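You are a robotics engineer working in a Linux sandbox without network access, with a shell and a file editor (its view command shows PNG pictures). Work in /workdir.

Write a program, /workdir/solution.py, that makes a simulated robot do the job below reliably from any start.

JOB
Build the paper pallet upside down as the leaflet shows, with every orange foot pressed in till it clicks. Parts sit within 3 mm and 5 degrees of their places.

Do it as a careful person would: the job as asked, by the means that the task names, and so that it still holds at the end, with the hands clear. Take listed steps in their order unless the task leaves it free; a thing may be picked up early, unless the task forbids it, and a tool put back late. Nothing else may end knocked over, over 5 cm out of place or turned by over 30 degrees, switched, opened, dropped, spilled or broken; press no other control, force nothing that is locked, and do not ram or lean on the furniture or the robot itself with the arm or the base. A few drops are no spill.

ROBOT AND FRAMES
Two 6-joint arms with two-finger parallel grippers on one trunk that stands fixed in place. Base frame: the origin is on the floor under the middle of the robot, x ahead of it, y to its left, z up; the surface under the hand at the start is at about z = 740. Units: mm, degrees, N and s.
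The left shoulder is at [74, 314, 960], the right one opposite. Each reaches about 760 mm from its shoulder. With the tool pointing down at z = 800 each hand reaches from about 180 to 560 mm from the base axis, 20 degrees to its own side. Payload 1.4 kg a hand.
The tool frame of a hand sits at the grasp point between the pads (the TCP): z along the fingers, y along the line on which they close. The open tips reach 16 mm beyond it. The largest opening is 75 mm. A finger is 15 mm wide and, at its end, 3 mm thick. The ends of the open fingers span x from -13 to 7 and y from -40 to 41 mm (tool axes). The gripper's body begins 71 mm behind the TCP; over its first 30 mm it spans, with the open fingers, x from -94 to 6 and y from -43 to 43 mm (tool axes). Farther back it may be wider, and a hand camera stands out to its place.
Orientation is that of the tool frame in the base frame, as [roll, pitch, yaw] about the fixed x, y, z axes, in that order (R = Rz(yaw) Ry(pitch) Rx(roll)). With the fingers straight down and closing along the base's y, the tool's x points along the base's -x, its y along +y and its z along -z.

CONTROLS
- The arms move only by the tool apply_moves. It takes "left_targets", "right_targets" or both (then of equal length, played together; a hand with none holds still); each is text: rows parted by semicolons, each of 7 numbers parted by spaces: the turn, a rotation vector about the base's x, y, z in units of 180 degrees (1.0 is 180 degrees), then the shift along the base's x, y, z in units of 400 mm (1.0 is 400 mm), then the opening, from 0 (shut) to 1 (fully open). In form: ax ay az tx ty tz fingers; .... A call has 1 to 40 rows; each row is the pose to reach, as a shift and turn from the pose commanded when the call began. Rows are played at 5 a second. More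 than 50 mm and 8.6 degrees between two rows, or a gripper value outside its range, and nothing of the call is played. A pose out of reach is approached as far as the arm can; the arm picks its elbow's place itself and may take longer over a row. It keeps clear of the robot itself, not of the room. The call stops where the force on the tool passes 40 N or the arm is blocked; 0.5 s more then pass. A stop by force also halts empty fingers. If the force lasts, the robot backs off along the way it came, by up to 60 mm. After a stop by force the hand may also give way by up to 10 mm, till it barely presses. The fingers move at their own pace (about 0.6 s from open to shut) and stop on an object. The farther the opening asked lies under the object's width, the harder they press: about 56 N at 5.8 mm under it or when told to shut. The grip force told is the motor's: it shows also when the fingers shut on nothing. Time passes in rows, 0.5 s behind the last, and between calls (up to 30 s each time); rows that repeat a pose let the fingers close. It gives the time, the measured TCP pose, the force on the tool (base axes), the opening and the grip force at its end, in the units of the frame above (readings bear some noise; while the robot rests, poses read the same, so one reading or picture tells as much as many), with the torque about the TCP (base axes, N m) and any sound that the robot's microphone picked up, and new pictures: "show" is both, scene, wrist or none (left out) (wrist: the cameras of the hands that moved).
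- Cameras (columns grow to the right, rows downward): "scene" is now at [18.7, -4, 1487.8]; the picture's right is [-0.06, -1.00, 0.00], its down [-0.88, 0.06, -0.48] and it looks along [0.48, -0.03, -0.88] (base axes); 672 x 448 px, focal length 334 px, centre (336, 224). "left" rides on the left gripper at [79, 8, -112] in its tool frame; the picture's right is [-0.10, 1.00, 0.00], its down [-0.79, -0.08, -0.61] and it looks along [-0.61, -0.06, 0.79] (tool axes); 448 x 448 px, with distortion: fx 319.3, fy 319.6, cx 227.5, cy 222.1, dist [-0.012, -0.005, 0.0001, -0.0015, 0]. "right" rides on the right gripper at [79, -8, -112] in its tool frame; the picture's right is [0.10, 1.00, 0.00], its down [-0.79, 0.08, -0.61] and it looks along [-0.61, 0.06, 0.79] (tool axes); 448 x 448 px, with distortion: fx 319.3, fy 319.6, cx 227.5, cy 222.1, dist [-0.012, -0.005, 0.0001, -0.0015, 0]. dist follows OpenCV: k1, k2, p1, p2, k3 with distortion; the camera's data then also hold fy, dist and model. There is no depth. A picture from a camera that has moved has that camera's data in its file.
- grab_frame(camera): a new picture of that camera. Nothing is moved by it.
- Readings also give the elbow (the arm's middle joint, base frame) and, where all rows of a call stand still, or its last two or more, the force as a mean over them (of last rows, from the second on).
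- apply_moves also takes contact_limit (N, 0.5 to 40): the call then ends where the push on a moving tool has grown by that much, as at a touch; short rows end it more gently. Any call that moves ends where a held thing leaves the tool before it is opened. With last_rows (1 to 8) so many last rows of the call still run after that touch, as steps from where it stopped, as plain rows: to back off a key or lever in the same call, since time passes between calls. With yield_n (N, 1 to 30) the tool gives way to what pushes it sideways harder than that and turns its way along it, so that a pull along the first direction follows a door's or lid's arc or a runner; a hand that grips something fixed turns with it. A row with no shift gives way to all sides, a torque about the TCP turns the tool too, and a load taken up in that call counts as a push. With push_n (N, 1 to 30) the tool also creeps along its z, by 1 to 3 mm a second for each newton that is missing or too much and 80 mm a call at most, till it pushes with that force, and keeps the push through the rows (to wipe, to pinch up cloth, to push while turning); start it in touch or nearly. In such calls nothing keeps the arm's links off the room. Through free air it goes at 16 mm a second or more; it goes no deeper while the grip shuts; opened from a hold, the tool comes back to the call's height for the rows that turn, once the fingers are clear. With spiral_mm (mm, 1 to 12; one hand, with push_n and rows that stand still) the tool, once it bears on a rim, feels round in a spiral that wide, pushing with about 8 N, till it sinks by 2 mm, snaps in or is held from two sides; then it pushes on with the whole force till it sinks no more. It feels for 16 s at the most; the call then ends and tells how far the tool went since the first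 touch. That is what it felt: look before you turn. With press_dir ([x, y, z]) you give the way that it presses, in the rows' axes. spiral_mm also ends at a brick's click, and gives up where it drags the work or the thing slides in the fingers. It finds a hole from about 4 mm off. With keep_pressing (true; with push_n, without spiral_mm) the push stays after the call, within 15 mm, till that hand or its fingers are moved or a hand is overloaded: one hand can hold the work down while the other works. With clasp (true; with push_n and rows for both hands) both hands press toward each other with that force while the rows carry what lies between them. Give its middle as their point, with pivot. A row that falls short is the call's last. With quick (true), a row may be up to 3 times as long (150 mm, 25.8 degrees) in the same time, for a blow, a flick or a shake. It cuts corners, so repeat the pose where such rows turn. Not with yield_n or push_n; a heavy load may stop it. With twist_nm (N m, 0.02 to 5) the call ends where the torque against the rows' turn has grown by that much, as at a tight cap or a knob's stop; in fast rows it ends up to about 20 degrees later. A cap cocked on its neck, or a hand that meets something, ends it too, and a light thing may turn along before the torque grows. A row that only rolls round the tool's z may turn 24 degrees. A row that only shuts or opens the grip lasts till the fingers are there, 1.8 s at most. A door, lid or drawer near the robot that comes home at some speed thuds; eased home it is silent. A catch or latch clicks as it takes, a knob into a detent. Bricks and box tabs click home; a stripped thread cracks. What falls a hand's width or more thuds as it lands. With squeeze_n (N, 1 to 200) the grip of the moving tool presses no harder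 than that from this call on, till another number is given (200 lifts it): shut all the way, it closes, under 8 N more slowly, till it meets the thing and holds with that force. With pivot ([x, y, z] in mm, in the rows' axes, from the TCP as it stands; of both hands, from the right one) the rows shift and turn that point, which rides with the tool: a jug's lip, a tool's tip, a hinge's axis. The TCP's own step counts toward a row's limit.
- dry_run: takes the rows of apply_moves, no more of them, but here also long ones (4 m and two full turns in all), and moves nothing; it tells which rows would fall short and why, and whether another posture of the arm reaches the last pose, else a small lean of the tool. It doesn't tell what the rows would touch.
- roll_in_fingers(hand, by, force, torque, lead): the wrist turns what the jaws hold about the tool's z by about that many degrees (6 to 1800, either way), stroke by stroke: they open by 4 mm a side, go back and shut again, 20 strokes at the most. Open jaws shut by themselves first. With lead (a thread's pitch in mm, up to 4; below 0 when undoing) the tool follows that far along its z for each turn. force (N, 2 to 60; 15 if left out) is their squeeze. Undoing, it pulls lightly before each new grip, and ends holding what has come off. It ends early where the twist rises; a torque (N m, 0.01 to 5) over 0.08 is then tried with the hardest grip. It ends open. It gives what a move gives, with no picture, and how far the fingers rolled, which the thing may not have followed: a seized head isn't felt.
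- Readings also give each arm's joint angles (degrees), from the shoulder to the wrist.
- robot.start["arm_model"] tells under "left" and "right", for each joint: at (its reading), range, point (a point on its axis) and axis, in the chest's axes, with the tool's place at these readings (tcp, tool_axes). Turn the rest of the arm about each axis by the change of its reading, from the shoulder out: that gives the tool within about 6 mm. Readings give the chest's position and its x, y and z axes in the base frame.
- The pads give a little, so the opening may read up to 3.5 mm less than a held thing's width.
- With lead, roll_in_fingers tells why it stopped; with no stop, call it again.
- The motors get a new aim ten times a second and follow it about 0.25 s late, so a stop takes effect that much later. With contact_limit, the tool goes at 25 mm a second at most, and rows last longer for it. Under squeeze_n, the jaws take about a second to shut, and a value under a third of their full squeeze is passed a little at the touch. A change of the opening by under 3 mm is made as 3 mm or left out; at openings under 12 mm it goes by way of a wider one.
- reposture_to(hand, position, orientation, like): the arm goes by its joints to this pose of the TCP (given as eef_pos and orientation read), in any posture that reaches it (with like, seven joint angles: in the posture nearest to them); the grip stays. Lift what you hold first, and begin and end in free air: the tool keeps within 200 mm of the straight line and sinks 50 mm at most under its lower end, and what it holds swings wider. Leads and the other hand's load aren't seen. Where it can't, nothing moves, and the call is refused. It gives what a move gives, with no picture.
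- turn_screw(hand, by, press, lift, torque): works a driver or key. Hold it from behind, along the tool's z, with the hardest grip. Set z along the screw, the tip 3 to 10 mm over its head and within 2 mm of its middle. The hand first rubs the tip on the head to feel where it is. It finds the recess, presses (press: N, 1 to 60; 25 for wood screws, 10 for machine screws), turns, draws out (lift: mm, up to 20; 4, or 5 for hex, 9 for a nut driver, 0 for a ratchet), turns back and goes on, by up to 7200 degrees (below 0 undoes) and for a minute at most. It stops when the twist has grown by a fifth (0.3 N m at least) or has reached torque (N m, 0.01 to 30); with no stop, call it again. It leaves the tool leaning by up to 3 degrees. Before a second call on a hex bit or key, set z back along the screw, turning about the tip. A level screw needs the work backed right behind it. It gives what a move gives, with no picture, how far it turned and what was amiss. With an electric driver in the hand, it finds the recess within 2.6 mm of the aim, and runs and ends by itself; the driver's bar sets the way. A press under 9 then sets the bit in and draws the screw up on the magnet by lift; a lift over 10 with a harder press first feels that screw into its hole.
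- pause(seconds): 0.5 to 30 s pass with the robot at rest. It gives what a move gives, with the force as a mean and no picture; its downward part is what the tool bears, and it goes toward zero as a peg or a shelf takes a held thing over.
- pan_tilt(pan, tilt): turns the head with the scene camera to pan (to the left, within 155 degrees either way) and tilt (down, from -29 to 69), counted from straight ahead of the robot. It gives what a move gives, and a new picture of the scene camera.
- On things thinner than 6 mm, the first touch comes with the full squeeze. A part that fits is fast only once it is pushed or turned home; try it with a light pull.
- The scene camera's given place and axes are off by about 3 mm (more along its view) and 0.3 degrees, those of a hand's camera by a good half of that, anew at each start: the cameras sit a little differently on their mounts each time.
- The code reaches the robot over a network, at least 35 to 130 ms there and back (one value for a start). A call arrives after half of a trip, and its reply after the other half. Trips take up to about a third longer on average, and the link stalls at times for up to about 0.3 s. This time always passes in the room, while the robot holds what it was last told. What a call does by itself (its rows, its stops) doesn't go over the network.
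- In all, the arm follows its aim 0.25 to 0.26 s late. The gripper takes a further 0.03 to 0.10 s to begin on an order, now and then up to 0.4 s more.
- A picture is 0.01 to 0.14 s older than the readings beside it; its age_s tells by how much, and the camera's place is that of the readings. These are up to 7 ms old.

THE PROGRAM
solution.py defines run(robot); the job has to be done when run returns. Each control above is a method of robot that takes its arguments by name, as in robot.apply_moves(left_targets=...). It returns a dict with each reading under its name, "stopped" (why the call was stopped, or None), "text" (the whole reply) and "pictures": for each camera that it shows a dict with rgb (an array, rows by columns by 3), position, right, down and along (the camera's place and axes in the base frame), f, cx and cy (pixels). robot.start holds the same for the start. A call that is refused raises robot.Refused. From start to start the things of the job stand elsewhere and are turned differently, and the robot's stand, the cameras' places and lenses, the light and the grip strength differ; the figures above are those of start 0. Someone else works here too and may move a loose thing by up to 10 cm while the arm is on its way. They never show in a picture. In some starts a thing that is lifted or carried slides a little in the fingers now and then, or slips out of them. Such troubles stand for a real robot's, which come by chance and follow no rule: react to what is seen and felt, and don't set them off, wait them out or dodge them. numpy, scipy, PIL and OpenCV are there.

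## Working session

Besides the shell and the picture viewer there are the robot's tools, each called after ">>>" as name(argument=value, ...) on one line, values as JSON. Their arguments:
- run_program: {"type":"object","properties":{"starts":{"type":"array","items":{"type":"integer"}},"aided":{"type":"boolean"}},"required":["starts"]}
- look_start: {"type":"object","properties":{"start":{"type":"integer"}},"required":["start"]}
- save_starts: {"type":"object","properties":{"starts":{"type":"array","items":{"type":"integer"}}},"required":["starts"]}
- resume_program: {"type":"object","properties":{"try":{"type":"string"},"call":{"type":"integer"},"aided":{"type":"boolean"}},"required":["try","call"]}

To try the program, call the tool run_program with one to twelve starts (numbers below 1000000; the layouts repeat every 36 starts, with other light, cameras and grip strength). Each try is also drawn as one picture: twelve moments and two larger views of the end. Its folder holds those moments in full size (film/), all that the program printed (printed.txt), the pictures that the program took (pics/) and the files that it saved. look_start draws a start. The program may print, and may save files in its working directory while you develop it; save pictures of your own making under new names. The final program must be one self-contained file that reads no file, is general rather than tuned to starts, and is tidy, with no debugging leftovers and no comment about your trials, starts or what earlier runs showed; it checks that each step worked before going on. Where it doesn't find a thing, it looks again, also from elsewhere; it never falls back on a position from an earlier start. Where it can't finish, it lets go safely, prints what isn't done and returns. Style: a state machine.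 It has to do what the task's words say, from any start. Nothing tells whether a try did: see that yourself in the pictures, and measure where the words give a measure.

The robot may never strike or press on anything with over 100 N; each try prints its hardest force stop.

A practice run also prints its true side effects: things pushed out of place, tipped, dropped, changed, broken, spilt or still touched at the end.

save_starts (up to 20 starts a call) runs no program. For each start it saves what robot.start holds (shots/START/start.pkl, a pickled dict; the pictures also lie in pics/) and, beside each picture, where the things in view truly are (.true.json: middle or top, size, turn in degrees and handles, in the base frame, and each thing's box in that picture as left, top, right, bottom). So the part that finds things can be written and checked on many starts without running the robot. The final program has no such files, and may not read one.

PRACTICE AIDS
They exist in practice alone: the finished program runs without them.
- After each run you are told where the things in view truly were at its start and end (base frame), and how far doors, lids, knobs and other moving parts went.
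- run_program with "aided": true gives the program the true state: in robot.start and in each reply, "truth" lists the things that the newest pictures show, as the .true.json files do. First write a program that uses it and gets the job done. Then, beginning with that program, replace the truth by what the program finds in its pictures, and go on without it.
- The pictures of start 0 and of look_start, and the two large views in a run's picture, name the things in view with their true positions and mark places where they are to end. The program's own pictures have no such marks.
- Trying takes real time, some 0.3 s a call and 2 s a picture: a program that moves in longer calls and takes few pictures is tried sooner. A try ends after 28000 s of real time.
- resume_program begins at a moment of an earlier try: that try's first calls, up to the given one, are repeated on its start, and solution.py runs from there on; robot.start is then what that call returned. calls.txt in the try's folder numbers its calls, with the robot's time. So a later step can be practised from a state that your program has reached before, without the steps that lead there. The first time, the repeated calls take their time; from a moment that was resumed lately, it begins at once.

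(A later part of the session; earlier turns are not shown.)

View /workdir/runs/068_start416/film.png

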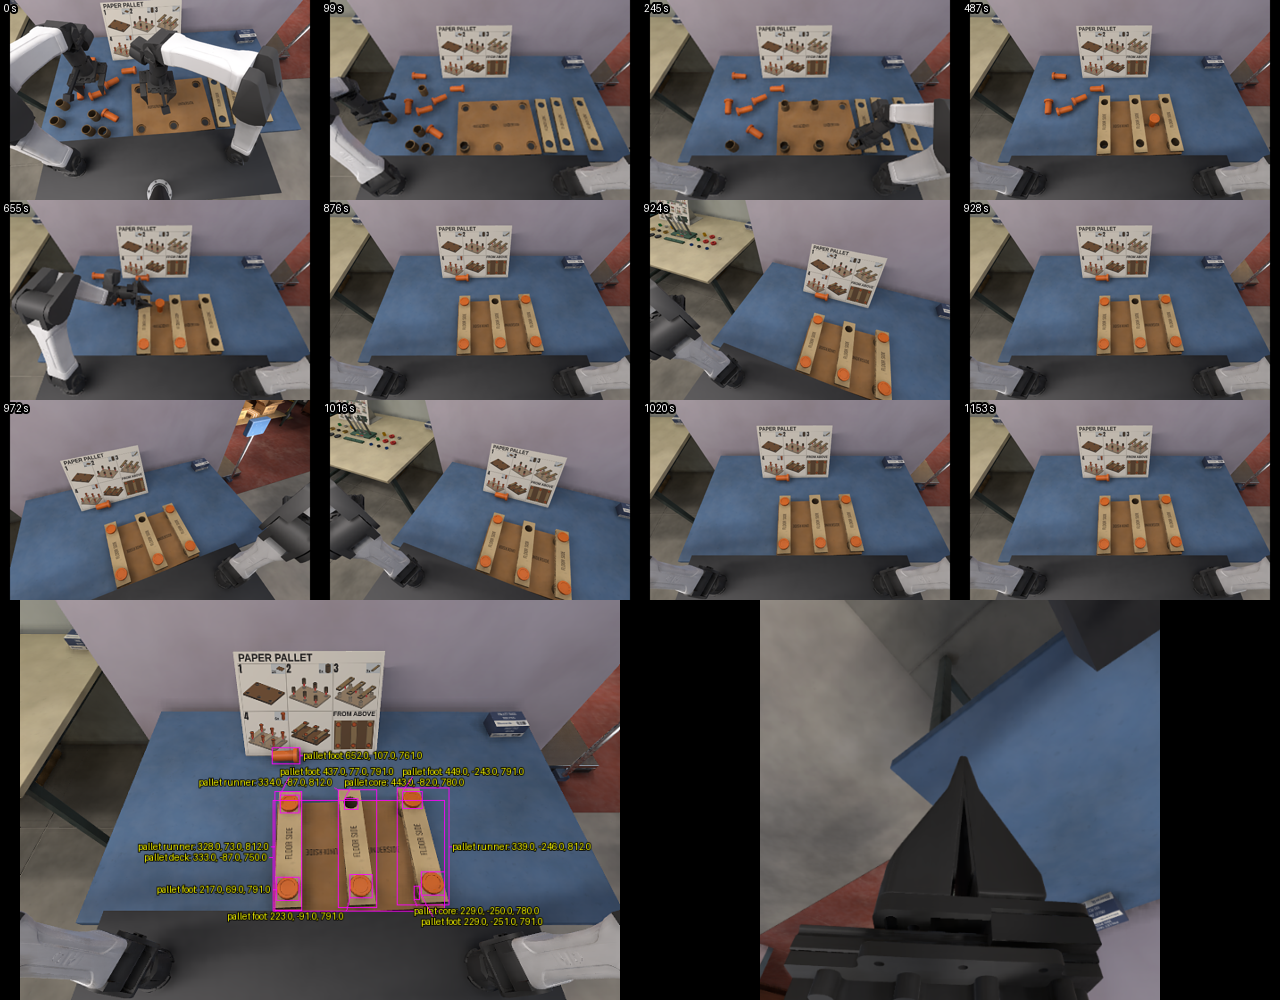

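```bash
cd /workdir && cat dev/sh.py dev/ov.py dev/q4.py dev/harness.py dev/smoke.py; tail -130 runs/068_start416/calls.txt | awk '{printf "%s:%s:%s ", $1,$2,substr($4,1,5)}'; ls runs/068_start416/pics | grep png | tail -70 | tr '\n' ' '
```

```text
# contact sheet of recorded pictures: sh.py RUN cols size n n n ...
import sys,glob,cv2,numpy as np
run,cols,size=sys.argv[1],int(sys.argv[2]),int(sys.argv[3]); ims=[]
for n in sys.argv[4:]:
    f=glob.glob('%s/pics/%03d_*.png'%(run,int(n)))[0]; im=cv2.imread(f)
    if im.shape[1]>448: im=im[0:400,100:500]
    im=cv2.resize(im,(size,size),interpolation=cv2.INTER_AREA); cv2.putText(im,n,(4,18),0,.6,(0,255,255),2); ims.append(im)
ims+=[ims[0]*0]*(-len(ims)%cols)
cv2.imwrite('dev/a.png',np.vstack([np.hstack(ims[i:i+cols]) for i in range(0,len(ims),cols)]))
# usage: ov.py RUNDIR calls [scale] [raw]  -> dev/a.png with fitted edges
import sys,pickle,cv2,numpy as np,glob
d=sys.argv[1]; N,C=pickle.load(open(d+'/notes.pkl','rb')); sc=float(sys.argv[3]) if len(sys.argv)>3 else .66; raw='raw' in sys.argv
idx=[]
for t in sys.argv[2].split(','):
    a=t.split('-'); idx+=list(range(int(a[0]),int(a[-1])+1))
ims=[]
files=sorted([f for f in glob.glob(d+'/pics/*.png') if '/000_' not in f],key=lambda f:int(f.split('/')[-1].split('_')[0]))
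FILES=dict(zip([k+1 for k,c in enumerate(C) if c[0] in('grab_frame','pan_tilt')],files))
for i in idx:
    for f in [FILES[i]] if i in FILES else []:
        im=cv2.imread(f)
        if 'scene' in f: im=cv2.resize(im[20:330,110:560],(448,448),interpolation=cv2.INTER_CUBIC)
        im=(255*(im/255)**.75).astype(np.uint8); im=cv2.resize(im,None,fx=sc,fy=sc,interpolation=cv2.INTER_AREA if sc<1 else cv2.INTER_CUBIC).copy()
        last={n['tag']:n for n in N if n['n']==i}
        for n in last.values():
            if n['px'] is None or raw or 'scene' in f: continue
            for p,fo,o in zip(n['px'],n['found'],n['off']):
                c=(0,0,255) if not fo else (0,255,255) if abs(o)>1 else (255,255,0) if n['tag']!='look' else (0,255,0)
                cv2.circle(im,tuple(np.round(((p+.5)*sc-.5)*8).astype(int).tolist()),8,c,-1,cv2.LINE_AA,3)
        cv2.putText(im,str(i),(4,im.shape[0]-8),0,.55,(0,255,255),1); ims.append(im)
n=min(len(ims),int(1800/ims[0].shape[1]))
while len(ims)%n: ims.append(ims[0]*0)
cv2.imwrite('/workdir/dev/a.png',np.vstack([np.hstack(ims[i:i+n]) for i in range(0,len(ims),n)]))
exec(open('/workdir/dev/rp.py').read())
VERB=True
job=load('runs/'+sys.argv[1],int(sys.argv[2])); play(job,int(sys.argv[3]))


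import pickle as _pickle, time as _time, traceback as _tb
np.set_printoptions(precision=1, suppress=True, linewidth=200)
_LOG = open('log.txt', 'w'); _N = [0]; _NOTES = []; _TRUTH = [None]; _T0 = _time.time(); _CALLS = []; _CAM = [None]
def say(*a): print(_N[0], *a, file=_LOG, flush=True)
def logcall(name, arguments, reply):
    _N[0] += 1
    if name == 'grab_frame': _TRUTH[0] = reply.get('truth'); _CAM[0] = arguments['camera']
    extra = {k: v for k, v in reply.items() if not k.startswith(('left_', 'right_', 'chest', 'head ')) and 'allow' not in k and 'mean force' not in k
             and k not in ('text', 'time', 'pictures', 'truth', 'taken', 'stops so far') and not k.startswith('stopped in') and v}
    if extra: say('   CALL', name, {k: v for k, v in arguments.items() if 'targets' not in k}, extra)
    _CALLS.append((name, arguments, {k: v for k, v in reply.items() if k not in ('pictures', 'text')}))
def note(tag, view, fit):
    d = getattr(fit, 'debug', None)
    _NOTES.append(dict(n=_N[0], cam=_CAM[0], tag=tag, camera=view.camera.copy(), parts=[(p.kind, p.at.copy()) for p in fit.parts], free=np.packbits(view.free),
                       px=None if d is None else view.pixels(d[0]).astype(np.float32), found=None if d is None else d[4], off=None if d is None else d[5].astype(np.float32)))
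_TDECK = [None]
def _to_mine(world):
    for t in _TRUTH[0] or []:
        if t['name'] == 'pallet deck': _TDECK[0] = t
    t = _TDECK[0]
    return np.zeros(3) if t is None else np.r_[world.deck.place[:2] - t['centre'][:2], 0]
def _near(part, shift):
    ts = [t for t in _TRUTH[0] or [] if t['name'] == 'pallet ' + part.kind]
    return min(ts, key=lambda t: np.linalg.norm(part.place - shift - t['centre'])) if ts else None
def compare(hand, part):
    shift = _to_mine(hand.world); t = _near(part, shift)
    if t: say('      truth', t['centre'], 'tilt', t['tilt'], 'mine-truth', part.place - shift - t['centre'], 'my tilt %.1f' % angle_between(part.axis, UP), 'deck', _TDECK[0]['centre'][:2], _TDECK[0]['yaw'])
def compare_world(world):
    if not _TRUTH[0]: return
    shift = _to_mine(world); bad = []
    for p in world.parts:
        t = _near(p, shift)
        if t is None or np.linalg.norm(p.place - shift - t['centre']) > 6: bad.append((p.kind, p.place.round().tolist(), t and (t['centre'], t['tilt'])))
    say('   world', _TDECK[0]['centre'], _TDECK[0]['yaw'], shift[:2], 'missing', [world.missing(k) for k in STEPS], 'bad', bad)
import sys as _sys, types as _types, os as _os
_mod = _sys.modules['sol'] = _types.ModuleType('sol'); _STATES = {}; _own = Part.__module__
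for _k, _v in list(globals().items()):
    if isinstance(_v, type) and _v.__module__ == _own: _v.__module__ = 'sol'; setattr(_mod, _k, _v)
RESUME = None
def checkpoint(job, state):
    if state.__name__ not in ('plan', 'press'): return
    keep = job.link.robot, job.link.reply, job.troubles, [h.sight for h in job.hands]
    job.link.robot = job.link.reply = job.troubles = job.failed = None
    for h in job.hands: h.sight = None
    _STATES[_N[0]] = _pickle.dumps((state.__name__, job))
    job.link.robot, job.link.reply, job.troubles = keep[:3]
    for h, s in zip(job.hands, keep[3]): h.sight = s
def _patch(old, new):
    for k, v in vars(new).items(): vars(old).setdefault(k, v)
def resumed(robot):
    name, job = _pickle.loads(_pickle.load(open('/workdir/runs/%s/states.pkl' % RESUME[0], 'rb'))[RESUME[1]])
    fresh = Job(robot); job.link.robot, job.link.reply, job.troubles = robot, robot.start, fresh.troubles
    for o, n in [(job, fresh), (job.world, fresh.world), (job.planner, fresh.planner)] + list(zip(job.hands, fresh.hands)) + list(zip(job.world.slots, pallet_slots(job.world.deck))) + [(p, Part(p.kind, p.at)) for p in job.world.things if p.kind in SOLIDS]: _patch(o, n)
    job.mishaps = 0; _TDECK[0] = dict(centre=job.world.deck.place.round().tolist(), yaw=0)
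    def prepare():
        del job.prepare
        for hand in job.hands: hand.refresh(); hand.follow([hand.q], rest=1)
        return getattr(job, RESUME[2] if len(RESUME) > 2 else name)
    job.prepare = prepare; job.run()
MOST_MISHAPS = 12
_run = run
def run(robot):
    try: (resumed if RESUME else _run)(robot)
    except Exception: say(_tb.format_exc()); print(_tb.format_exc()[-600:])
    finally:
        _pickle.dump(_STATES, open('states.pkl', 'wb')); _pickle.dump((_NOTES, _CALLS), open('notes.pkl', 'wb')); print('calls', _N[0], 'robot s', [c[2]['time'] for c in _CALLS if 'time' in c[2]][-1], 'real s', round(_time.time() - _T0), 'cpu', round(_time.process_time()))
# replays recorded replies, whatever is asked: finds plain coding slips
import runpy,pickle,sys,os,glob,json,cv2
d=os.path.abspath(sys.argv[1]); N,C=pickle.load(open(d+'/notes.pkl','rb'))
files=sorted([f for f in glob.glob(d+'/pics/*.png') if '/000_' not in f],key=lambda f:int(f.split('/')[-1].split('_')[0]))
F=dict(zip([k for k,c in enumerate(C) if c[0] in('grab_frame','pan_tilt')],files))
class Done(BaseException): pass
class Robot:
    class Refused(Exception): pass
    start=pickle.load(open('/workdir/shots/%d/start.pkl'%(int(d.split('start')[-1])%36),'rb')); n=0
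    def __getattr__(s,name):
        def call(**a):
            if s.n>=min(len(C),int(sys.argv[2])): raise Done()
            k=s.n
            while k<len(C) and (C[k][0]!=name or C[k][1].get('camera')!=a.get('camera')): k+=1
            if k>s.n+6: k=max(j for j in range(s.n) if C[j][0]==name.replace('pause','apply_moves') and C[j][1].get('camera')==a.get('camera'))
            else: s.n=k+1
            r=dict(C[k][2]); r.setdefault('stopped',None)
            if name=='grab_frame': p=json.load(open(F[k][:-3]+'json')); p['rgb']=cv2.imread(F[k])[:,:,::-1]; r['pictures']={a['camera']:p}
            return r
        return call
os.makedirs('/tmp/smoke',exist_ok=True); os.chdir('/tmp/smoke')
try: runpy.run_path('/workdir/solution.py')['run'](Robot())
except Done: print('replayed')
466:912.1:apply 467:912.2:grab_ 468:915.4:apply 469:915.5:grab_ 470:918.6:apply 471:918.7:grab_ 472:922.8:apply 473:924.1:pan_t 474:924.3:grab_ 475:926.1:pan_t 476:926.2:grab_ 477:927.8:pan_t 478:927.9:grab_ 479:934.2:apply 480:934.3:grab_ 481:937.8:apply 482:937.9:grab_ 483:941.2:apply 484:941.3:grab_ 485:944.4:apply 486:944.5:grab_ 487:947.9:apply 488:948.0:grab_ 489:952.2:apply 490:958.0:apply 491:958.1:grab_ 492:961.3:apply 493:961.4:grab_ 494:964.5:apply 495:964.6:grab_ 496:968.6:apply 497:970.0:pan_t 498:970.1:grab_ 499:972.0:pan_t 500:972.1:grab_ 501:973.8:pan_t 502:973.9:grab_ 503:980.1:apply 504:980.2:grab_ 505:983.8:apply 506:983.9:grab_ 507:987.2:apply 508:987.3:grab_ 509:990.4:apply 510:990.5:grab_ 511:994.0:apply 512:994.1:grab_ 513:998.3:apply 514:1004.1:apply 515:1004.2:grab_ 516:1007.5:apply 517:1007.6:grab_ 518:1010.6:apply 519:1010.8:grab_ 520:1014.8:apply 521:1016.2:pan_t 522:1016.3:grab_ 523:1018.2:pan_t 524:1018.3:grab_ 525:1020.0:pan_t 526:1020.1:grab_ 527:1026.5:apply 528:1026.6:grab_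 529:1029.8:apply 530:1029.9:grab_ 531:1033.4:apply 532:1033.5:grab_ 533:1036.5:apply 534:1036.7:grab_ 535:1040.1:apply 536:1040.3:grab_ 537:1044.4:apply 538:1050.2:apply 539:1050.3:grab_ 540:1053.6:apply 541:1053.7:grab_ 542:1056.7:apply 543:1056.8:grab_ 544:1060.9:apply 545:1065.0:apply 546:1065.1:grab_ 547:1066.7:apply 548:1068.1:apply 549:1069.7:apply 550:1070.7:apply 551:1071.7:apply 552:1073.3:apply 553:1074.7:apply 554:1077.6:apply 555:1077.7:grab_ 556:1079.3:apply 557:1080.7:apply 558:1082.3:apply 559:1083.3:apply 560:1084.3:apply 561:1085.9:apply 562:1087.3:apply 563:1092.0:apply 564:1096.8:apply 565:1096.9:grab_ 566:1098.4:apply 567:1099.8:apply 568:1101.5:apply 569:1102.5:apply 570:1103.5:apply 571:1105.3:apply 572:1106.8:apply 573:1111.5:apply 574:1116.1:apply 575:1116.2:grab_ 576:1117.7:apply 577:1119.1:apply 578:1120.7:apply 579:1121.7:apply 580:1123.5:apply 581:1124.9:apply 582:1129.4:apply 583:1135.0:apply 584:1135.1:grab_ 585:1136.6:apply 586:1138.3:apply 587:1139.3:apply 588:1140.5:apply 589:1142.1:apply 590:1143.1:apply 591:1144.1:apply 592:1145.9:apply 593:1147.3:apply 594:1152.7:apply 595:1152.8:grab_ 469_right.png 473_right.png 475_right.png 477_right.png 479_right.png 481_right.png 486_right.png 488_scene.png 489_scene.png 490_scene.png 491_scene.png 492_scene.png 493_scene.png 494_scene.png 496_left.png 498_left.png 500_left.png 502_left.png 504_left.png 507_right.png 509_right.png 511_right.png 513_scene.png 514_scene.png 515_scene.png 516_scene.png 517_scene.png 518_scene.png 520_left.png 522_left.png 524_left.png 526_left.png 528_left.png 531_right.png 533_right.png 535_right.png 537_scene.png 538_scene.png 539_scene.png 540_scene.png 541_scene.png 542_scene.png 544_left.png 546_left.png 548_left.png 550_left.png 552_left.png 555_right.png 557_right.png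 559_right.png 561_scene.png 562_scene.png 563_scene.png 564_scene.png 565_scene.png 566_scene.png 568_left.png 570_left.png 572_left.png 574_left.png 576_left.png 579_right.png 581_right.png 583_right.png 586_right.png 596_right.png 606_left.png 616_right.png 626_left.png 637_scene.png 
```

```bash
cd /workdir && for s in 414 415 416; do echo $s; ls runs/068_start$s/pics | grep scene.png | cut -d_ -f1 | tr '\n' ' '; echo; done; cat src/f_survey.py
```

```text
414
000 004 005 040 066 092 117 141 169 187 210 219 241 263 293 321 338 362 372 388 409 427 451 469 485 510 523 524 525 526 527 528 529 530 531 532 533 534 535 536 537 538 539 540 541 542 543 544 545 546 547 601 
415
000 004 005 035 059 085 112 136 164 181 204 240 262 286 310 327 353 370 394 410 434 450 476 486 497 498 499 500 501 502 503 504 505 506 507 508 509 510 511 512 513 514 515 516 517 518 519 520 521 573 
416
000 004 005 051 075 102 126 150 167 188 211 233 257 274 296 313 337 347 368 392 410 431 447 465 488 489 490 491 492 493 494 513 514 515 516 517 518 537 538 539 540 541 542 561 562 563 564 565 566 637 


# ------------------------------------------------------------------ survey

COUNTS = {"deck": 1, "foot": 6, "runner": 3, "core": 6}
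TABLE_HALF = np.array([360, 650, 0])
TAKEN = -0.15  # The evidence of a pixel that a known thing covers.
LEAFLET_LEAN, LEAFLET_WIDTH, LEAFLET_HEIGHT = 23.0, 420.0, 297.0


def resting_poses(kind, place):
    """The ways in which a part can rest on a level surface at this place, each with how unusual it is."""
    poses = []
    for tilt, height in RESTS[kind]:
        if kind in ("deck", "runner"):
            headings = range(0, 180, 3)
        else:
            headings = range(0, 180 if kind == "core" else 360, 12) if 0 < tilt < 180 else [0]
        odd = {90: 0.1, 180: 0.05}.get(tilt, 0.0)
        poses += [(pose(place + height * UP, rot_z(turn) @ rot_y(tilt)), odd) for turn in headings]
    return poses


def level_grid(middle, half, pitch):
    steps = np.arange(-round(half / pitch), round(half / pitch) + 1) * pitch
    x, y = np.meshgrid(steps, steps)
    return middle + np.dstack([x, y, 0 * x])


def widened(mask, pixels):
    return cv2.dilate(mask, cv2.getStructuringElement(cv2.MORPH_ELLIPSE, (2 * pixels + 1,) * 2))


def table_outline(view):
    """The corners of the table top, where its rectangle covers the most blue; or None."""
    blue, best = ramp(-view.warmth, 0.03, 0.22) * view.free, (0.3, None)
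    corners = TABLE_HALF * np.array([[1, 1, 0], [1, -1, 0], [-1, -1, 0], [-1, 1, 0]])
    for yaw in range(-12, 13):
        grid = level_grid(np.zeros(3), 1000, 10)[:, 40:161] @ rot_z(yaw).T + [600, 0, TABLE]
        cover = cv2.blur(view.sample(blue, view.pixels(grid)), (TABLE_HALF[0] // 5 + 1, TABLE_HALF[1] // 5 + 1),
                         borderType=cv2.BORDER_CONSTANT)
        _, most, _, spot = cv2.minMaxLoc(cover)
        if most > best[0]:
            best = (most, grid[spot[::-1]] + corners @ rot_z(yaw).T)
    return best[1]


def depth_inside(outline, points):
    """How far the points lie inside a convex outline."""
    inward = unit(np.cross(UP, np.roll(outline, 1, axis=0) - outline))
    inward *= np.sign(((outline.mean(axis=0) - outline) * inward).sum(axis=1))[:, None]
    return (points @ inward.T - (outline * inward).sum(axis=1)).min(axis=1)


def shows_floor(view, floor):
    """Whether the grey floor of a hole in the deck is in sight."""
    return view.sample(view.warmth, view.pixels(floor + 5 * unit((floor - view.eye) * [1, 1, 0]))[None])[0] < 0.35


class Survey:
    """Finds the parts in one picture: outlines are matched with the colours, then fitted to the edges."""

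    def __init__(self, view, outline):
        self.view = view
        self.card = ramp(view.warmth, -0.05, 0.2)
        orange = (view.redness > 0.53).astype(np.uint8)
        self.orange = ramp(view.redness, 0.2, 0.5) * widened(orange, 2)
        self.bleached = view.sunlit * widened(orange & (view.rgb[..., 0] > 130), 12)
        rows, columns = np.indices(view.free.shape)[:, ::2, ::2]
        inside = depth_inside(outline, view.on_level(np.c_[columns.ravel(), rows.ravel()], TABLE)) > 0
        self.table = cv2.resize(inside.reshape(rows.shape).astype(np.uint8), view.free.shape[::-1]) & view.free

    def leaflet(self):
        """The leaflet, from the strip of white that stands up from the back of the table; or None."""
        view, pitch, best = self.view, 4, (0.3, None, None)
        white = ramp(view.warmth, -0.15, 0) * np.maximum(ramp(view.warmth, 0.52, 0.38), view.burnt) * self.table
        strip = np.pad(np.ones((int(LEAFLET_WIDTH / pitch), 6), np.float32), ((6, 6), (6, 0)), constant_values=-0.7)
        for yaw in np.arange(-24, 24.1, 1.5):
            grid = level_grid(np.zeros(3), 600, pitch)[:, 150:] @ rot_z(yaw).T + [400, 0, TABLE]
            cover = cv2.matchTemplate(view.sample(white.astype(np.float32), view.pixels(grid)), strip, cv2.TM_CCORR)
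            _, most, _, (column, row) = cv2.minMaxLoc(cover / (strip > 0).sum())
            if most > best[0]:
                best = (most, grid[row + len(strip) // 2, column + 6], rot_z(yaw) @ rot_y(LEAFLET_LEAN))
        _, foot, turn = best
        if foot is None:
            return None
        half = np.array([20, LEAFLET_WIDTH / 2 + 15, LEAFLET_HEIGHT / 2 + 5])
        return Part("leaflet", pose(foot + turn @ [16, 0, LEAFLET_HEIGHT / 2], turn), [(half, 0.0, False)])

    def evidence(self, kind, known):
        """Per pixel: 1 where it looks like an unknown part of this kind, -1 where it can't be one."""
        if kind == "foot":
            bare = self.view.shape_of(hull for part in known for hull in part.hulls()) == 0
            evidence = (2 * np.maximum(self.orange, 0.9 * self.bleached * bare) - 1) * self.table
        else:
            evidence = (2 * self.card * (1 - self.orange) - 1 + self.orange) * self.table
        for part in sorted(known, key=lambda part: part.kind != "deck"):
            covered = widened(self.view.shape_of(part.hulls()), 1) > 0
            if part.kind == "deck" and kind != "foot" and covered.any():
                evidence[covered] = self._against_deck(kind, part, covered)[covered]
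            elif part.kind == kind or kind != "foot":
                evidence[covered] = TAKEN
            elif part.kind == "leaflet":
                evidence[covered] = np.minimum(evidence[covered], 0.05)
        return evidence.astype(np.float32)

    def _against_deck(self, kind, deck, covered):
        """On the deck, runners show as duller and lighter card, and cores as duller card with a dark bore."""
        view = self.view
        duller = ramp(np.median(view.redness[covered]) - view.redness, 0.02, 0.07)
        lighter = view.light - np.median(view.light[covered])
        looks = duller * (ramp(lighter, 0.0, 0.2) if kind == "runner" else ramp(-lighter, -0.25, -0.1))
        looks = np.maximum(looks, ramp(-lighter, 0.55, 0.85) * (kind == "core"))
        empty = [hole for hole in np.c_[HOLES, np.zeros(6)] if shows_floor(view, carry(deck.at, hole))]
        mouth = circle(RECESS_DEPTH * UP, RECESS_RADIUS + 2, 16, 0)[:, :3]
        mouths = view.shape_of(carry(deck.at, hole + mouth) for hole in empty)
        top = view.shape_of([deck.hulls()[0][1::2]])
        return np.where((mouths > 0) | (cv2.erode(top, np.ones((3, 3))) == 0), -0.1, 1.8 * looks - 0.8)

    def matches(self, kind, evidence, place):
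        """Resting parts near this place whose outlines cover the evidence well, each with how well."""
        view, half = self.view, SOLIDS[kind][0][0]
        size = np.linalg.norm(half) + 45
        pitch, level = size / 45, place + half.min() * UP
        patch = view.sample(evidence, view.pixels(level_grid(level, size + 0.8 * np.linalg.norm(half) + 15, pitch)))
        taken, found = (np.abs(patch - TAKEN) < 0.01).astype(np.float32), []
        for at, odd in resting_poses(kind, place):
            shape = np.zeros((91, 91), np.float32)
            for hull in Part(kind, at).hulls():
                cast = view.eye + (hull - view.eye) * ((level[2] - view.eye[2]) / (hull[:, 2:] - view.eye[2]))
                paint(shape, (cast - level)[:, :2] / pitch + 45, 1)
            inner = cv2.matchTemplate(patch, shape, cv2.TM_CCORR)
            around = cv2.matchTemplate(patch, widened(shape, 2) - shape, cv2.TM_CCORR)
            _, top, _, spot = cv2.minMaxLoc(inner - 0.6 * around)
            shift = (np.array(spot) - (len(inner) - 1) / 2) * pitch
            area = (shape * (1 - 0.6 * taken[spot[1]:spot[1] + 91, spot[0]:spot[0] + 91])).sum()
            found.append((top * (1 - odd), Part(kind, shifted(at, np.r_[shift, 0])), inner[spot[::-1]] / area - odd))
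        return [match[1:] for match in sorted(found, key=lambda match: -match[0])[:6 if kind == "foot" else 3]]

    def likeliest(self, kind, evidence, place, known):
        """The part near this place that suits colours and edges best, and how well, up to 1."""
        best = (None, 0.0)
        for part, cover in self.matches(kind, evidence, place):
            if cover > 0.3:
                slack = 10 if kind in ("deck", "runner") else 4
                fit = Fit(self.view, [part], [Freedom.level([part], slack, 5)], known).refine((4, 3, 2))
                best = max(best, (part, 0.6 * fit.share(part) + 0.4 * cover), key=lambda match: match[1])
        return best

    def beneath(self, pixel, known):
        """The point of the table or the deck on which a part that is seen at this pixel rests."""
        low, high = (self.view.on_level([pixel], level + 22)[0] - 22 * UP for level in (TABLE, DECK_TOP))
        return high if any(part.kind == "deck" and part.distance(high - 5 * UP) < 0 for part in known) else low

    def find(self, kind, known, doubted=()):
        """The likeliest part of this kind besides the known things, or None. At doubted places it has to be plain."""
        view, evidence = self.view, self.evidence(kind, known)
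        blobs = (cv2.GaussianBlur(evidence, (0, 0), 1.2) > 0.25).astype(np.uint8)
        blobs = cv2.morphologyEx(blobs, cv2.MORPH_CLOSE, np.ones((5, 5)))
        thickness, best = cv2.distanceTransform(blobs, cv2.DIST_L2, 3), (None, 0.52)
        for _ in range(12):
            _, thickest, _, seed = cv2.minMaxLoc(thickness)
            if thickest < 2 or best[1] > 0.8:
                break
            place = self.beneath(seed, known)
            part, quality = self.likeliest(kind, evidence, place, known)
            middle = self.beneath(view.pixels(part.place), known) if part else place
            if abs(middle[2] - place[2]) > 1:
                part, quality = self.likeliest(kind, evidence, middle, known)
            if part:
                quality -= 0.12 * sum(np.linalg.norm(part.place - spot) < 40 for spot in doubted)
                best = max(best, (part, quality), key=lambda match: match[1])
            cv2.circle(thickness, seed, int(1.5 * thickest) + 4, 0, -1)
        self.last = best[1]  #DEV
        return best[0]
```

```bash
cd /workdir && cat src/g_pallet.py src/e_plan.py
```

```text
# ------------------------------------------------------------------ pallet

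STEPS = ("core", "runner", "foot")
CORE_SEAT = DECK_HALF[2] - RECESS_DEPTH + CORE_HALF
RUNNER_SEAT = CORE_SEAT + CORE_HALF - RUNNER_BORE_DEPTH + RUNNER_HALF[2]
FOOT_SEAT = RUNNER_SEAT + RUNNER_HALF[2] - FLANGE_UNDER
MARKS = {"core": [(0, 0, -CORE_HALF), (0, 0, CORE_HALF)], "runner": [(-HOLE_OUT, 0, 0), (HOLE_OUT, 0, 0)],
         "foot": [(0, 0, FLANGE_UNDER)]}
PLAY = {"core": 1.3, "runner": 1.0, "foot": 0.0}
MOST_PROUD = {"core": 4.0, "runner": 3.0, "foot": 8.0}
MARGINS = {"core": 0.0, "runner": 4.0, "foot": 0.0}  # A touch on its end tips a seated runner off.
ASKEW = {"core": [(5, 5, 15, SPINS[::4]), (21, 4, 61, SPINS[::2])], "runner": [], "foot": [(34, 48, 81, SPINS)]}
LET_GO = {"core": 0.0, "runner": 0.0, "foot": 38.0}
FIRST_TOUCH = {"core": RECESS_DEPTH, "runner": RUNNER_BORE_DEPTH, "foot": FOOT_HALF + FLANGE_UNDER - LET_GO["foot"]}


class Slot:
    """A place of the finished pallet, the slots that it rests on, and the part that fills it."""

    def __init__(self, kind, deck, on_deck, supports=()):
        self.kind, self.deck, self.on_deck, self.supports = kind, deck, on_deck, supports
        self.part, self.clicked, self.firm, self.presses = None, False, False, 0
        self.seen_empty, self.best_match, self.alarms = False, 0.0, 0

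    @property
    def at(self):
        return self.deck.at @ self.on_deck

    @property
    def release(self):
        """The pose in which the hand lets the part go."""
        return raised(self.at, LET_GO[self.kind])

    @property
    def aim(self):
        """The pose of release, as the parts beneath truly lie."""
        aim, beneath = self.release, [slot.part for slot in self.supports]
        if self.kind == "runner":
            first, second = (core.place for core in beneath)
            aim = pose(np.r_[(first + second)[:2] / 2, aim[2, 3]], rot_z(heading(second - first)))
        elif self.kind == "foot":
            holes = carry(beneath[0].at, MARKS["runner"])
            aim[:2, 3] = min(holes, key=lambda hole: np.linalg.norm(hole - aim[:3, 3]))[:2]
        return aim

    def trial(self, part, failed):
        """The pose to aim the part at, ever farther to alternate sides after so many failed tries."""
        way = rot_z(heading(self.at[:3, 0]) + (180 if self.kind == "runner" else 137) * failed)[:, 0]
        return shifted(nearest_pose(part, self.aim), way * min(1.8 * failed, 1.2 + 0.5 * failed))

    def heights(self, part):
        """How far the part's marks lie above the pose of release."""
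        return carry(part.at, MARKS[self.kind])[:, 2] - carry(nearest_pose(part, self.release), MARKS[self.kind])[:, 2]

    def holds(self, part):
        """Whether the part sits in this slot, as far as pictures can tell."""
        off = carry(part.at, MARKS[self.kind]) - carry(nearest_pose(part, self.at), MARKS[self.kind])
        return np.linalg.norm(off[:, :2], axis=1).max() < 6 and off[:, 2].max() < MOST_PROUD[self.kind]

    def settled(self, part):
        """The part's pose as far as this slot allows it."""
        middle = np.r_[self.aim[:2, 3], self.at[2, 3]]
        off = (part.place - middle) * [1, 1, 0]
        return pose(middle + unit(off) * min(np.linalg.norm(off), PLAY[self.kind]), rot_z(heading(part.at[:, 0])))

    def guesses(self):
        """The poses that a part may have come to here: seated, on the rim, or askew with its end in the hole."""
        poses = [self.at, raised(self.at, {"core": RECESS_DEPTH, "runner": RUNNER_BORE_DEPTH, "foot": 30}[self.kind])]
        for out, up, tilt, ways in ASKEW[self.kind]:
            poses += [nudged(self.at, np.r_[out * way + up * UP, tilt * np.cross(UP, way)]) for way in ways[:, :3, 0]]
        return poses

    def shows(self, view):
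        """What the hole for a core or a foot shows: "hole" if it is plainly empty, "foot", or None."""
        if self.kind == "core":
            return "hole" if shows_floor(view, self.at[:3, 3] - CORE_HALF * UP) else None
        top = raised(self.supports[0].part.at, RUNNER_HALF[2])
        beside = carry(top, [(x, 18, 0) for x in (-70, 0, 70)])
        pixels = view.pixels(np.vstack([np.r_[self.aim[:2, 3], top[2, 3]], beside]))
        light, redness, sunlit = (view.sample(plane, pixels) for plane in (view.light, view.redness, view.sunlit))
        if light[0] < np.median(light[1:]) - 1.05:
            return "hole"
        return "foot" if redness[0] > 0.45 or sunlit[0] > 0.5 else None

    @property
    def out(self):
        """How far the slot lies from the nearer arm."""
        return min(np.linalg.norm((self.at[:3, 3] - arm_base(side))[:2]) for side in SIDES)

    @property
    def ready(self):
        return self.part is None and all(support.part for support in self.supports)

    def fill(self, part):
        if self.part:
            self.part.margin = 0.0
        self.part, self.firm, self.presses, self.best_match = part, False, 0, 0.0
        if part:
            part.at, part.margin = self.settled(part), MARGINS[self.kind]


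def pallet_slots(deck):
    cores = {(x, y): Slot("core", deck, pose((x, y, CORE_SEAT))) for x, y in HOLES}
    runners = {x: Slot("runner", deck, pose((x, 0, RUNNER_SEAT), rot_z(90)), [cores[x, -HOLE_OUT], cores[x, HOLE_OUT]])
               for x in COLUMNS}
    feet = [Slot("foot", deck, pose((x, y, FOOT_SEAT)), [runners[x]]) for x, y in HOLES]
    return [*cores.values(), *runners.values(), *feet]


def nearest_pose(part, at):
    """Of the poses that look just like `at`, the one nearest to the part's own."""
    if part.kind in ("deck", "runner"):
        return at if at[:3, 0] @ part.at[:3, 0] > 0 else at @ pose(turn=rot_z(180))
    reversed_ = part.kind == "core" and part.axis @ at[:3, 2] < 0
    return pose(at[:3, 3], swing(part.axis, -at[:3, 2] if reversed_ else at[:3, 2]) @ part.at[:3, :3])


class World:
    """What is known of the table: its outline, the leaflet, the deck, the parts and the pallet's slots."""

    def __init__(self):
        self.outline = self.leaflet = self.deck = self.deck_found = None
        self.parts, self.slots, self.doubted = [], [], []
        self.scene_error, self.jolted = np.eye(4), False

    @property
    def things(self):
        return [thing for thing in (self.deck, self.leaflet) if thing] + self.parts

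    def seated(self):
        return [slot.part for slot in self.slots if slot.part]

    def loose(self, kind=None):
        return [part for part in self.parts if part not in self.seated() and kind in (None, part.kind)]

    def unpressed(self):
        return [slot for slot in self.slots if slot.kind == "foot" and slot.part and not (slot.clicked and slot.firm)]

    def missing(self, kind):
        return COUNTS[kind] - sum(part.kind == kind for part in self.parts)

    def ground(self, place):
        """The point of the table or the deck beneath this place."""
        on_deck = self.deck.distance(np.r_[place[:2], self.deck.place[2]]) < 0
        return np.r_[place[:2], DECK_TOP if on_deck else TABLE]

    def slot_at(self, part):
        """The slot, ready for its part, at which this part lies; or None."""
        return next((slot for slot in self.slots if slot.kind == part.kind and slot.ready
                     and np.linalg.norm(slot.at[:2, 3] - part.place[:2]) < 28
                     and part.place[2] > slot.at[2, 3] - 8), None)

    def forget(self, part):
        """Takes a part for missing, and all that rested on it for loose."""
        self.parts.remove(part)
        for slot in self.slots:
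            if slot.part is part or not all(support.part for support in slot.supports):
                slot.fill(None)

    def discover(self, view):
        """Finds table, leaflet and deck in a picture of the scene camera, and how that camera sits."""
        self.outline = table_outline(view)
        if self.outline is None:
            return False
        survey = Survey(view, self.outline)
        self.leaflet = survey.leaflet()
        self.deck = survey.find("deck", self.things)
        if self.deck:
            given = view.camera
            mount = Freedom(None, view.eye, np.diag([2.5, 2.5, 4, 0.25, 0.25, 0.25]))
            Fit(view, [self.deck], [mount, Freedom.level([self.deck], 20, 2)]).refine((3, 2, 2))
            self.scene_error, view.camera = inverse(given) @ view.camera, given
            self.slots, self.deck_found = pallet_slots(self.deck), self.deck.at
        return self.deck is not None

    def follow_deck(self, survey):
        """Notices if the deck has been moved; tells whether it was found."""
        deck, riders = Part("deck", self.deck.at), self.seated()
        fit = Fit(survey.view, [deck], [Freedom.level([deck], 4, 1.5)], self.parts).refine((4, 3, 2, 2))
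        if fit.share(deck) < 0.55:
            deck = survey.find("deck", [thing for thing in self.things if thing not in [self.deck] + riders])
            if deck is None:
                return False
        motion = nearest_pose(self.deck, deck.at) @ inverse(self.deck.at)
        corners = self.deck.hulls()[0]
        say("deck", np.abs(carry(motion, corners) - corners).max(), fit.share(fit.parts[0]))  #DEV
        if np.abs(carry(motion, corners) - corners).max() > 1.5:
            for thing in [self.deck] + riders:
                thing.at = motion @ thing.at
        self.jolted = False
        return True

    def looks_seated(self, slot, view):
        """Whether the scene camera still shows the slot's part; a core under a runner shows only through the hole."""
        if slot.kind == "foot":
            return slot.shows(view) != "hole"
        loaded = any(slot in other.supports for other in self.slots if other.part)
        if loaded and slot.kind == "core":
            holes = [other for other in self.slots
                     if other.ready and np.allclose(other.on_deck[:2, 3], slot.on_deck[:2, 3])]
            return all(hole.shows(view) for hole in holes)
        part = Part(slot.kind, slot.part.at)
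        others = [thing for thing in self.things if thing is not slot.part]
        fit = Fit(view, [part], [Freedom.level([part], 1.5, 1)], others).refine((3, 2, 2))
        slot.best_match = max(slot.best_match, fit.share(part))
        return fit.shown[0] < 12 or fit.share(part) > (0.3 if loaded else max(0.45, slot.best_match - 0.22))

    def follow_seated(self, view):
        """Forgets the parts that no longer look seated, unless their slots have often raised this alarm."""
        for slot in self.slots[::-1]:
            if slot.part and slot.alarms < 3 and not self.looks_seated(slot, view):
                say("lost", slot.kind, slot.part.place, "seated", slot.best_match)  #DEV
                slot.alarms += 1
                self.forget(slot.part)

    def follow_loose(self, view, held):
        """Fits the loose parts to a picture and forgets those that match badly; gives those that matched in part."""
        unsure = []
        for part in [part for part in self.loose() if part not in held]:
            at = part.at
            fit = Fit(view, [part], [Freedom.level([part], 4, 4)], self.things).refine((3, 2, 2))
            if np.linalg.norm(part.place - at[:3, 3]) < 3:
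                part.at = at
            if fit.shown[0] > 12 and fit.share(part) < 0.6:
                say("lost", part.kind, at[:3, 3], fit.shown, fit.matched)  #DEV
                self.forget(part)
                part.at = at
                if fit.share(part) > 0.35:
                    unsure.append(part)
        return unsure

    def seek_in_slot(self, view, slot):
        """The part that lies unknown at this slot, or None."""
        middle = slot.at[None, :3, 3]
        if any(part.distance(middle)[0] < 10 or part.hides(view.eye, middle, 10, 0)[0] for part in self.loose()):
            return None
        if slot.kind == "core" and slot.shows(view):
            return None
        parts = [Part(slot.kind, at) for at in slot.guesses()]
        fits = [Fit(view, [part], [Freedom.level([part], 1.5, 1.5)], self.things).refine((2, 2)) for part in parts]
        shares = [fit.matched[0] / max(fit.shown[0], 20) for fit in fits]
        shares[0] += 0.15
        if max(shares) > (0.75 if slot.kind == "runner" else 0.55):
            say("found in slot", slot.kind, slot.at[:3, 3], np.argmax(shares), np.array([shares[0], max(shares)]) * 100)  #DEV
            return parts[np.argmax(shares)]
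        return parts[0] if slot.kind == "foot" and slot.shows(view) == "foot" else None

    def seek_parts(self, survey):
        """Looks for the missing parts: in the slots, then on the table and the deck."""
        for slot in self.slots:
            open_ = slot.ready and not slot.seen_empty and self.missing(slot.kind)
            part = self.seek_in_slot(survey.view, slot) if open_ else None
            if part:
                self.parts.append(part)
                if slot.kind == "foot" and slot.holds(part):
                    slot.fill(part)
        for kind in ("foot", "runner", "core"):
            while self.missing(kind):
                part = survey.find(kind, self.things, self.doubted)
                if part is None:
                    break
                say("found", part.kind, part.place, part.axis, round(survey.last, 2))  #DEV
                part.seen_from = survey.view.eye
                self.parts.append(part)

    def update(self, view, held):
        """Brings all up to date from a picture of the scene camera; tells whether the deck was found."""
        if self.deck is None and not self.discover(view):
            return False
        view.camera = view.camera @ self.scene_error
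        survey = Survey(view, self.outline)
        if not self.follow_deck(survey):
            return False
        self.follow_seated(view)
        unsure = self.follow_loose(view, held)
        self.seek_parts(survey)
        for part in unsure:
            if self.missing(part.kind) and all(other.distance(part.place) > 5 for other in self.parts):
                say("kept", part.kind, part.place)  #DEV
                self.parts.append(part)
        return True


# ------------------------------------------------------------------ grasps

DOWN = np.diag([-1.0, 1, -1])
PAD = np.array([-3.0, 0, 1])
FINGER_END = 16.0
ROBOT_BODY = [Part("robot", pose((0, 0, 585)), [(np.array([166.0, 440, 300]), 0.0, False)]),
              Part("robot", pose((0, 0, 1200)), [(np.array([60.0, 60, 400]), 0.0, True)])] + [
              Part("robot", pose(arm_base(side)), [(np.array([55.0, 55, 90]), 0.0, True)]) for side in SIDES]


def finger_rows(width):
    """Slices through a finger, from its tip back: z, least and greatest x, inner and outer y."""
    z = np.array([14.0, 4, -8, -21, -35, -49, -63])
    back = np.interp(z, [-58, -48, -35, -20, 0, 16], [-95, -80, -59, -39, -16, -6])
    return np.c_[z, back, np.full(7, 6.0), np.full(7, width / 2), width / 2 + 4 + 0.3 * (14 - z)]


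def hand_balls(side, width):
    """Balls that fill the hand at an opening: x, y, z and radius in the tool's frame."""
    balls = [(x, y, -84, 18) for x in (-80, -56, -32, -8) for y in (-28, 0, 28)]
    balls += [(-44, 0, -125, 38), (-44, 0, -190, 68)]
    balls += [(25, 0, -128, 12), (55, 0, -128, 12), (87, 8 * SIDES[side], -123, 20)]
    for z, back, front, inner, outer in finger_rows(width):
        radius = (outer - inner) / 2
        for x in np.linspace(back + radius, front - radius, 2 if z > 0 else 4):
            balls += [(x, sense * (inner + radius), z, radius) for sense in (-1, 1)]
    return np.array(balls)


def part_balls(part):
    if part.kind == "runner":
        return np.array([(x, y, 0, 11) for x in np.linspace(-142, 142, 15) for y in (-20, 0, 20)])
    return np.array([(0, 0, z, 26) for z in ((-24, 0, 28) if part.kind == "foot" else (-16, 16))])


def clearance(tools, balls, obstacles):
    """For each tool pose, the least gap between its balls and the table or the obstacles, up to 30."""
    points = (tools[:, :3, :3] @ balls[:, :3].T + tools[:, :3, 3:]).transpose(0, 2, 1).reshape(-1, 3)
    radii = np.tile(balls[:, 3], len(tools))
    low, high = points.T - radii - 30, points.T + radii + 30
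    gaps = np.minimum(points[:, 2] - TABLE - radii, 30)
    for obstacle in obstacles:
        least, most = obstacle.bounds()
        near = np.flatnonzero((low[0] < most[0]) & (high[0] > least[0]) & (low[1] < most[1]) & (high[1] > least[1])
                              & (low[2] < most[2]))
        gaps[near] = np.minimum(gaps[near], obstacle.distance(points[near]) - radii[near] - obstacle.margin)
    return gaps.reshape(len(tools), -1).min(axis=1)


def first_touch(tools, balls, part):
    """The middle of the ball that first meets the part as the tool goes through these poses."""
    points = np.array([carry(tool, balls[:, :3]) for tool in tools])
    gaps = part.distance(points) - balls[:, 3]
    step = np.maximum(gaps.min(axis=1), 0).argmin()
    return points[step, gaps[step].argmin()]


class Grasp:
    """A way to hold a part: how far along it, how the hand leans against it, and the width held.

    An awkward grasp may also stop short of the part's middle, or close askew to it.
    With no width, it is a touch with the tips of the shut fingers.
    """

    def __init__(self, along, lean, width, cost=0.0, short=0.0, skew=0.0):
        self.along, self.lean, self.width, self.cost, self.short, self.skew = along, lean, width, cost, short, skew
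        self.opening = 72 if skew else min(width + 16, 72) if width else 0
        self.point = PAD + short * UP if width else np.array([-6 * np.sign(lean), 0, FINGER_END])

    def tools(self, part, side):
        """The tool poses that hold the part in this way."""
        turn = rot_y(self.lean) @ DOWN
        if part.kind == "runner":
            tip = FINGER_END * math.cos(math.radians(self.lean)) + 6 * abs(math.sin(math.radians(self.lean)))
            return part.at @ SPINS[[0, len(SPINS) // 2]] @ pose((self.along, 0, tip - 4.5), turn)
        first = UP if abs(part.axis[2]) < 0.8 else part.place - arm_base(side)
        across = unit(np.cross(part.axis, first))
        frame = pose(part.place + part.axis * self.along, np.c_[np.cross(across, part.axis), across, part.axis])
        return frame @ SPINS @ pose(turn=rot_x(self.skew) @ turn) @ pose(-self.point)


def hole_slant(along, lean):
    """How slantwise the hand's camera sees the best hole of a runner held in this way; infinite if it sees none."""
    holes = (np.array([[-HOLE_OUT, 0, 0], [HOLE_OUT, 0, 0]]) - [along, 0, 0]) @ rot_y(lean) @ DOWN
    angles = np.degrees(np.arctan2(79 - holes[:, 0], 115 + holes[:, 2]))
    return np.where((angles > 9) & (angles < 51), np.abs(angles - lean), np.inf).min()


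SPINS = np.array([pose(turn=rot_z(angle)) for angle in range(0, 360, 12)])
GRASPS = {
    "core": [Grasp(16, lean, 44, 0.004 * abs(lean)) for lean in range(-64, 65, 8)]
            + [Grasp(21, lean, 44, 0.5 + (short / 11) ** 2, short)
               for lean in (-56, -62, -66, -69) for short in (7, 13, 19)],
    "foot": [Grasp(35, lean, 48, 0.008 * abs(lean)) for lean in range(-84, 85, 6)],
    "runner": [Grasp(along, lean, 58, 0.01 * abs(along) + (hole_slant(along, lean) / 50) ** 2)
               for along in range(-90, 91, 15) for lean in range(-45, 28, 9) if hole_slant(along, lean) < 90],
}
PRESSES = [Grasp(FOOT_HALF, lean, 0) for lean in range(-60, 31, 3)]
HOOKS = {"deck": [grasp for grasp in PRESSES if abs(grasp.lean) < 20],
         "runner": [grasp for grasp in PRESSES[2::2] if grasp.lean < 20]}
STROKE, HOOK = Grasp(0, 0, 0), Grasp(0, 0, 0)
AWKWARD_GRASPS = {
    "core": [Grasp(along, lean, 44, (short / 11) ** 2, short) for along in (-16, 0, 16, 23) for short in (0, 7, 13, 19)
             for lean in range(-132, 133, 6)],
    "foot": [Grasp(along, sense * lean, width, (short / 9) ** 2 + (skew / 22) ** 2, short, skew)
             for along, width in ((35, 48), (8, 34), (-14, 34), (-30, 34))
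             for short in (0, 6, 11) for skew in (0, -18, 18, -34, 34)
             for lean in range(24, 157, 12) for sense in (-1, 1) if short < 11 or width < 48]
            + [Grasp(-34, lean, 34, 2.4 + (skew / 22) ** 2, 14, skew)
               for lean in range(-153, -131, 3) for skew in range(-24, 25, 8)],
    "runner": [Grasp(along, lean, 58, 0.01 * abs(along))
               for along in range(-125, 126, 25) for lean in range(-60, 61, 15)],
}


def backed_off(tools, share=1.0):
    """Where the hand waits and looks before it goes in to these poses."""
    return shifted(tools, share * (35 * UP - 55 * tools[..., :3, 2]))


def reach_costs(arm, tools, width, obstacles):
    """How awkward it is to go to each pose, back off from it and lift from it; infinite if it can't be done."""
    ways = np.array([tools, backed_off(tools, 0.35), backed_off(tools), raised(tools, 70)])
    beyond = arm.calibration.overreach(ways)
    ways[..., :3, 3] -= beyond
    beyond = np.linalg.norm(beyond, axis=-1)
    joints = arm.calibration.joints(ways)
    room = np.minimum(joint_room(joints[0]), joint_room(joints[1:]).min(axis=0) + 2)
    costs = np.full(len(tools), np.inf)
    fit = np.flatnonzero((room > 3) & (beyond[0] == 0) & (beyond[1] < 4) & (tools[:, 2, 2] < 0.15))
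    if len(fit):
        gaps = clearance(ways[:3, fit].reshape(-1, 4, 4), hand_balls(arm.side, width), obstacles)
        gap = gaps.reshape(3, -1).min(axis=0)
        lean, roll = np.arccos(-tools[fit, 2, 2].clip(-1, 1)), np.abs(tools[fit, 2, 1])
        bend = np.degrees(np.sqrt((arm.calibration.slack(tools[fit]) + 1.8) / 64.5)) - 8
        across_trunk = np.exp((joints[0, fit, 0] - 68) / 3)
        costs[fit] = (np.where(gap > 0.5, 2.5 * np.exp(-gap.clip(0) / 4), np.inf) + 2 * np.exp(-room[fit] / 8)
                      + 2 * np.exp(-bend / 10) + across_trunk + 0.6 * lean ** 2 + 0.5 * roll + roll ** 2)
    for failed in arm.failed_poses:
        costs += np.exp(-(((tools - failed)[:, :3] / [0.4, 0.4, 0.4, 40]) ** 2).sum(axis=(1, 2)))
    return costs


class Stand:
    """A pose in which a part rests, with the cost and the best tool pose for each arm and grasp there."""

    def __init__(self, part, arms, grasps, obstacles, cost=0.0):
        self.part, self.cost = part, cost
        self.options = [(arm, grasp) for arm in arms for grasp in grasps]
        tools = np.array([grasp.tools(part, arm.side) for arm, grasp in self.options])
        costs = np.empty(tools.shape[:2])
        for arm, opening in {(arm, grasp.opening) for arm, grasp in self.options}:
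            these = [(a, grasp.opening) == (arm, opening) for a, grasp in self.options]
            flat = reach_costs(arm, tools[these].reshape(-1, 4, 4), opening, obstacles)
            costs[these] = flat.reshape(-1, tools.shape[1])
        self.costs = costs.min(axis=1) + [grasp.cost / 2 for _, grasp in self.options]
        self.tools = tools[np.arange(len(tools)), costs.argmin(axis=1)]


class Transfer:
    """One arm taking a part at one tool pose and putting it down at another."""

    def __init__(self, part, arm, grasp, take, put, cost, goal=None):
        self.part, self.arm, self.grasp, self.take, self.put = part, arm, grasp, take, put
        self.cost, self.origin, self.goal, self.slot = cost, part.at, goal, None

    @classmethod
    def between(cls, source, target):
        costs = source.costs + target.costs + source.cost + target.cost
        best = int(costs.argmin())
        arm, grasp = source.options[best]
        return cls(source.part, arm, grasp, source.tools[best], target.tools[best], costs[best], target.part.at)


def cheapest_route(sources, relays, targets):
    """The cheapest chain of up to three transfers from a source to a target: its cost and its first transfer."""
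    onward = {target: 0.0 for target in targets}
    for _ in range(2):
        onward.update({relay: min(Transfer.between(relay, stand).cost + rest for stand, rest in onward.items())
                       for relay in relays})
    routes = [(Transfer.between(source, stand), rest) for source in sources for stand, rest in onward.items()]
    routes = [(first.cost + rest, first) for first, rest in routes]
    return min(routes, key=lambda route: route[0], default=(np.inf, None))
```

```bash
cd /workdir && python dev/sh.py runs/068_start416 6 300 5 51 75 102 126 150 167 188 211 233 257 274 296 313 337 347 368 488 && cp dev/a.png dev/b.png && python dev/sh.py runs/068_start416 4 448 496 498 500 502 504 507 509 511
```

```text
(no output)
```

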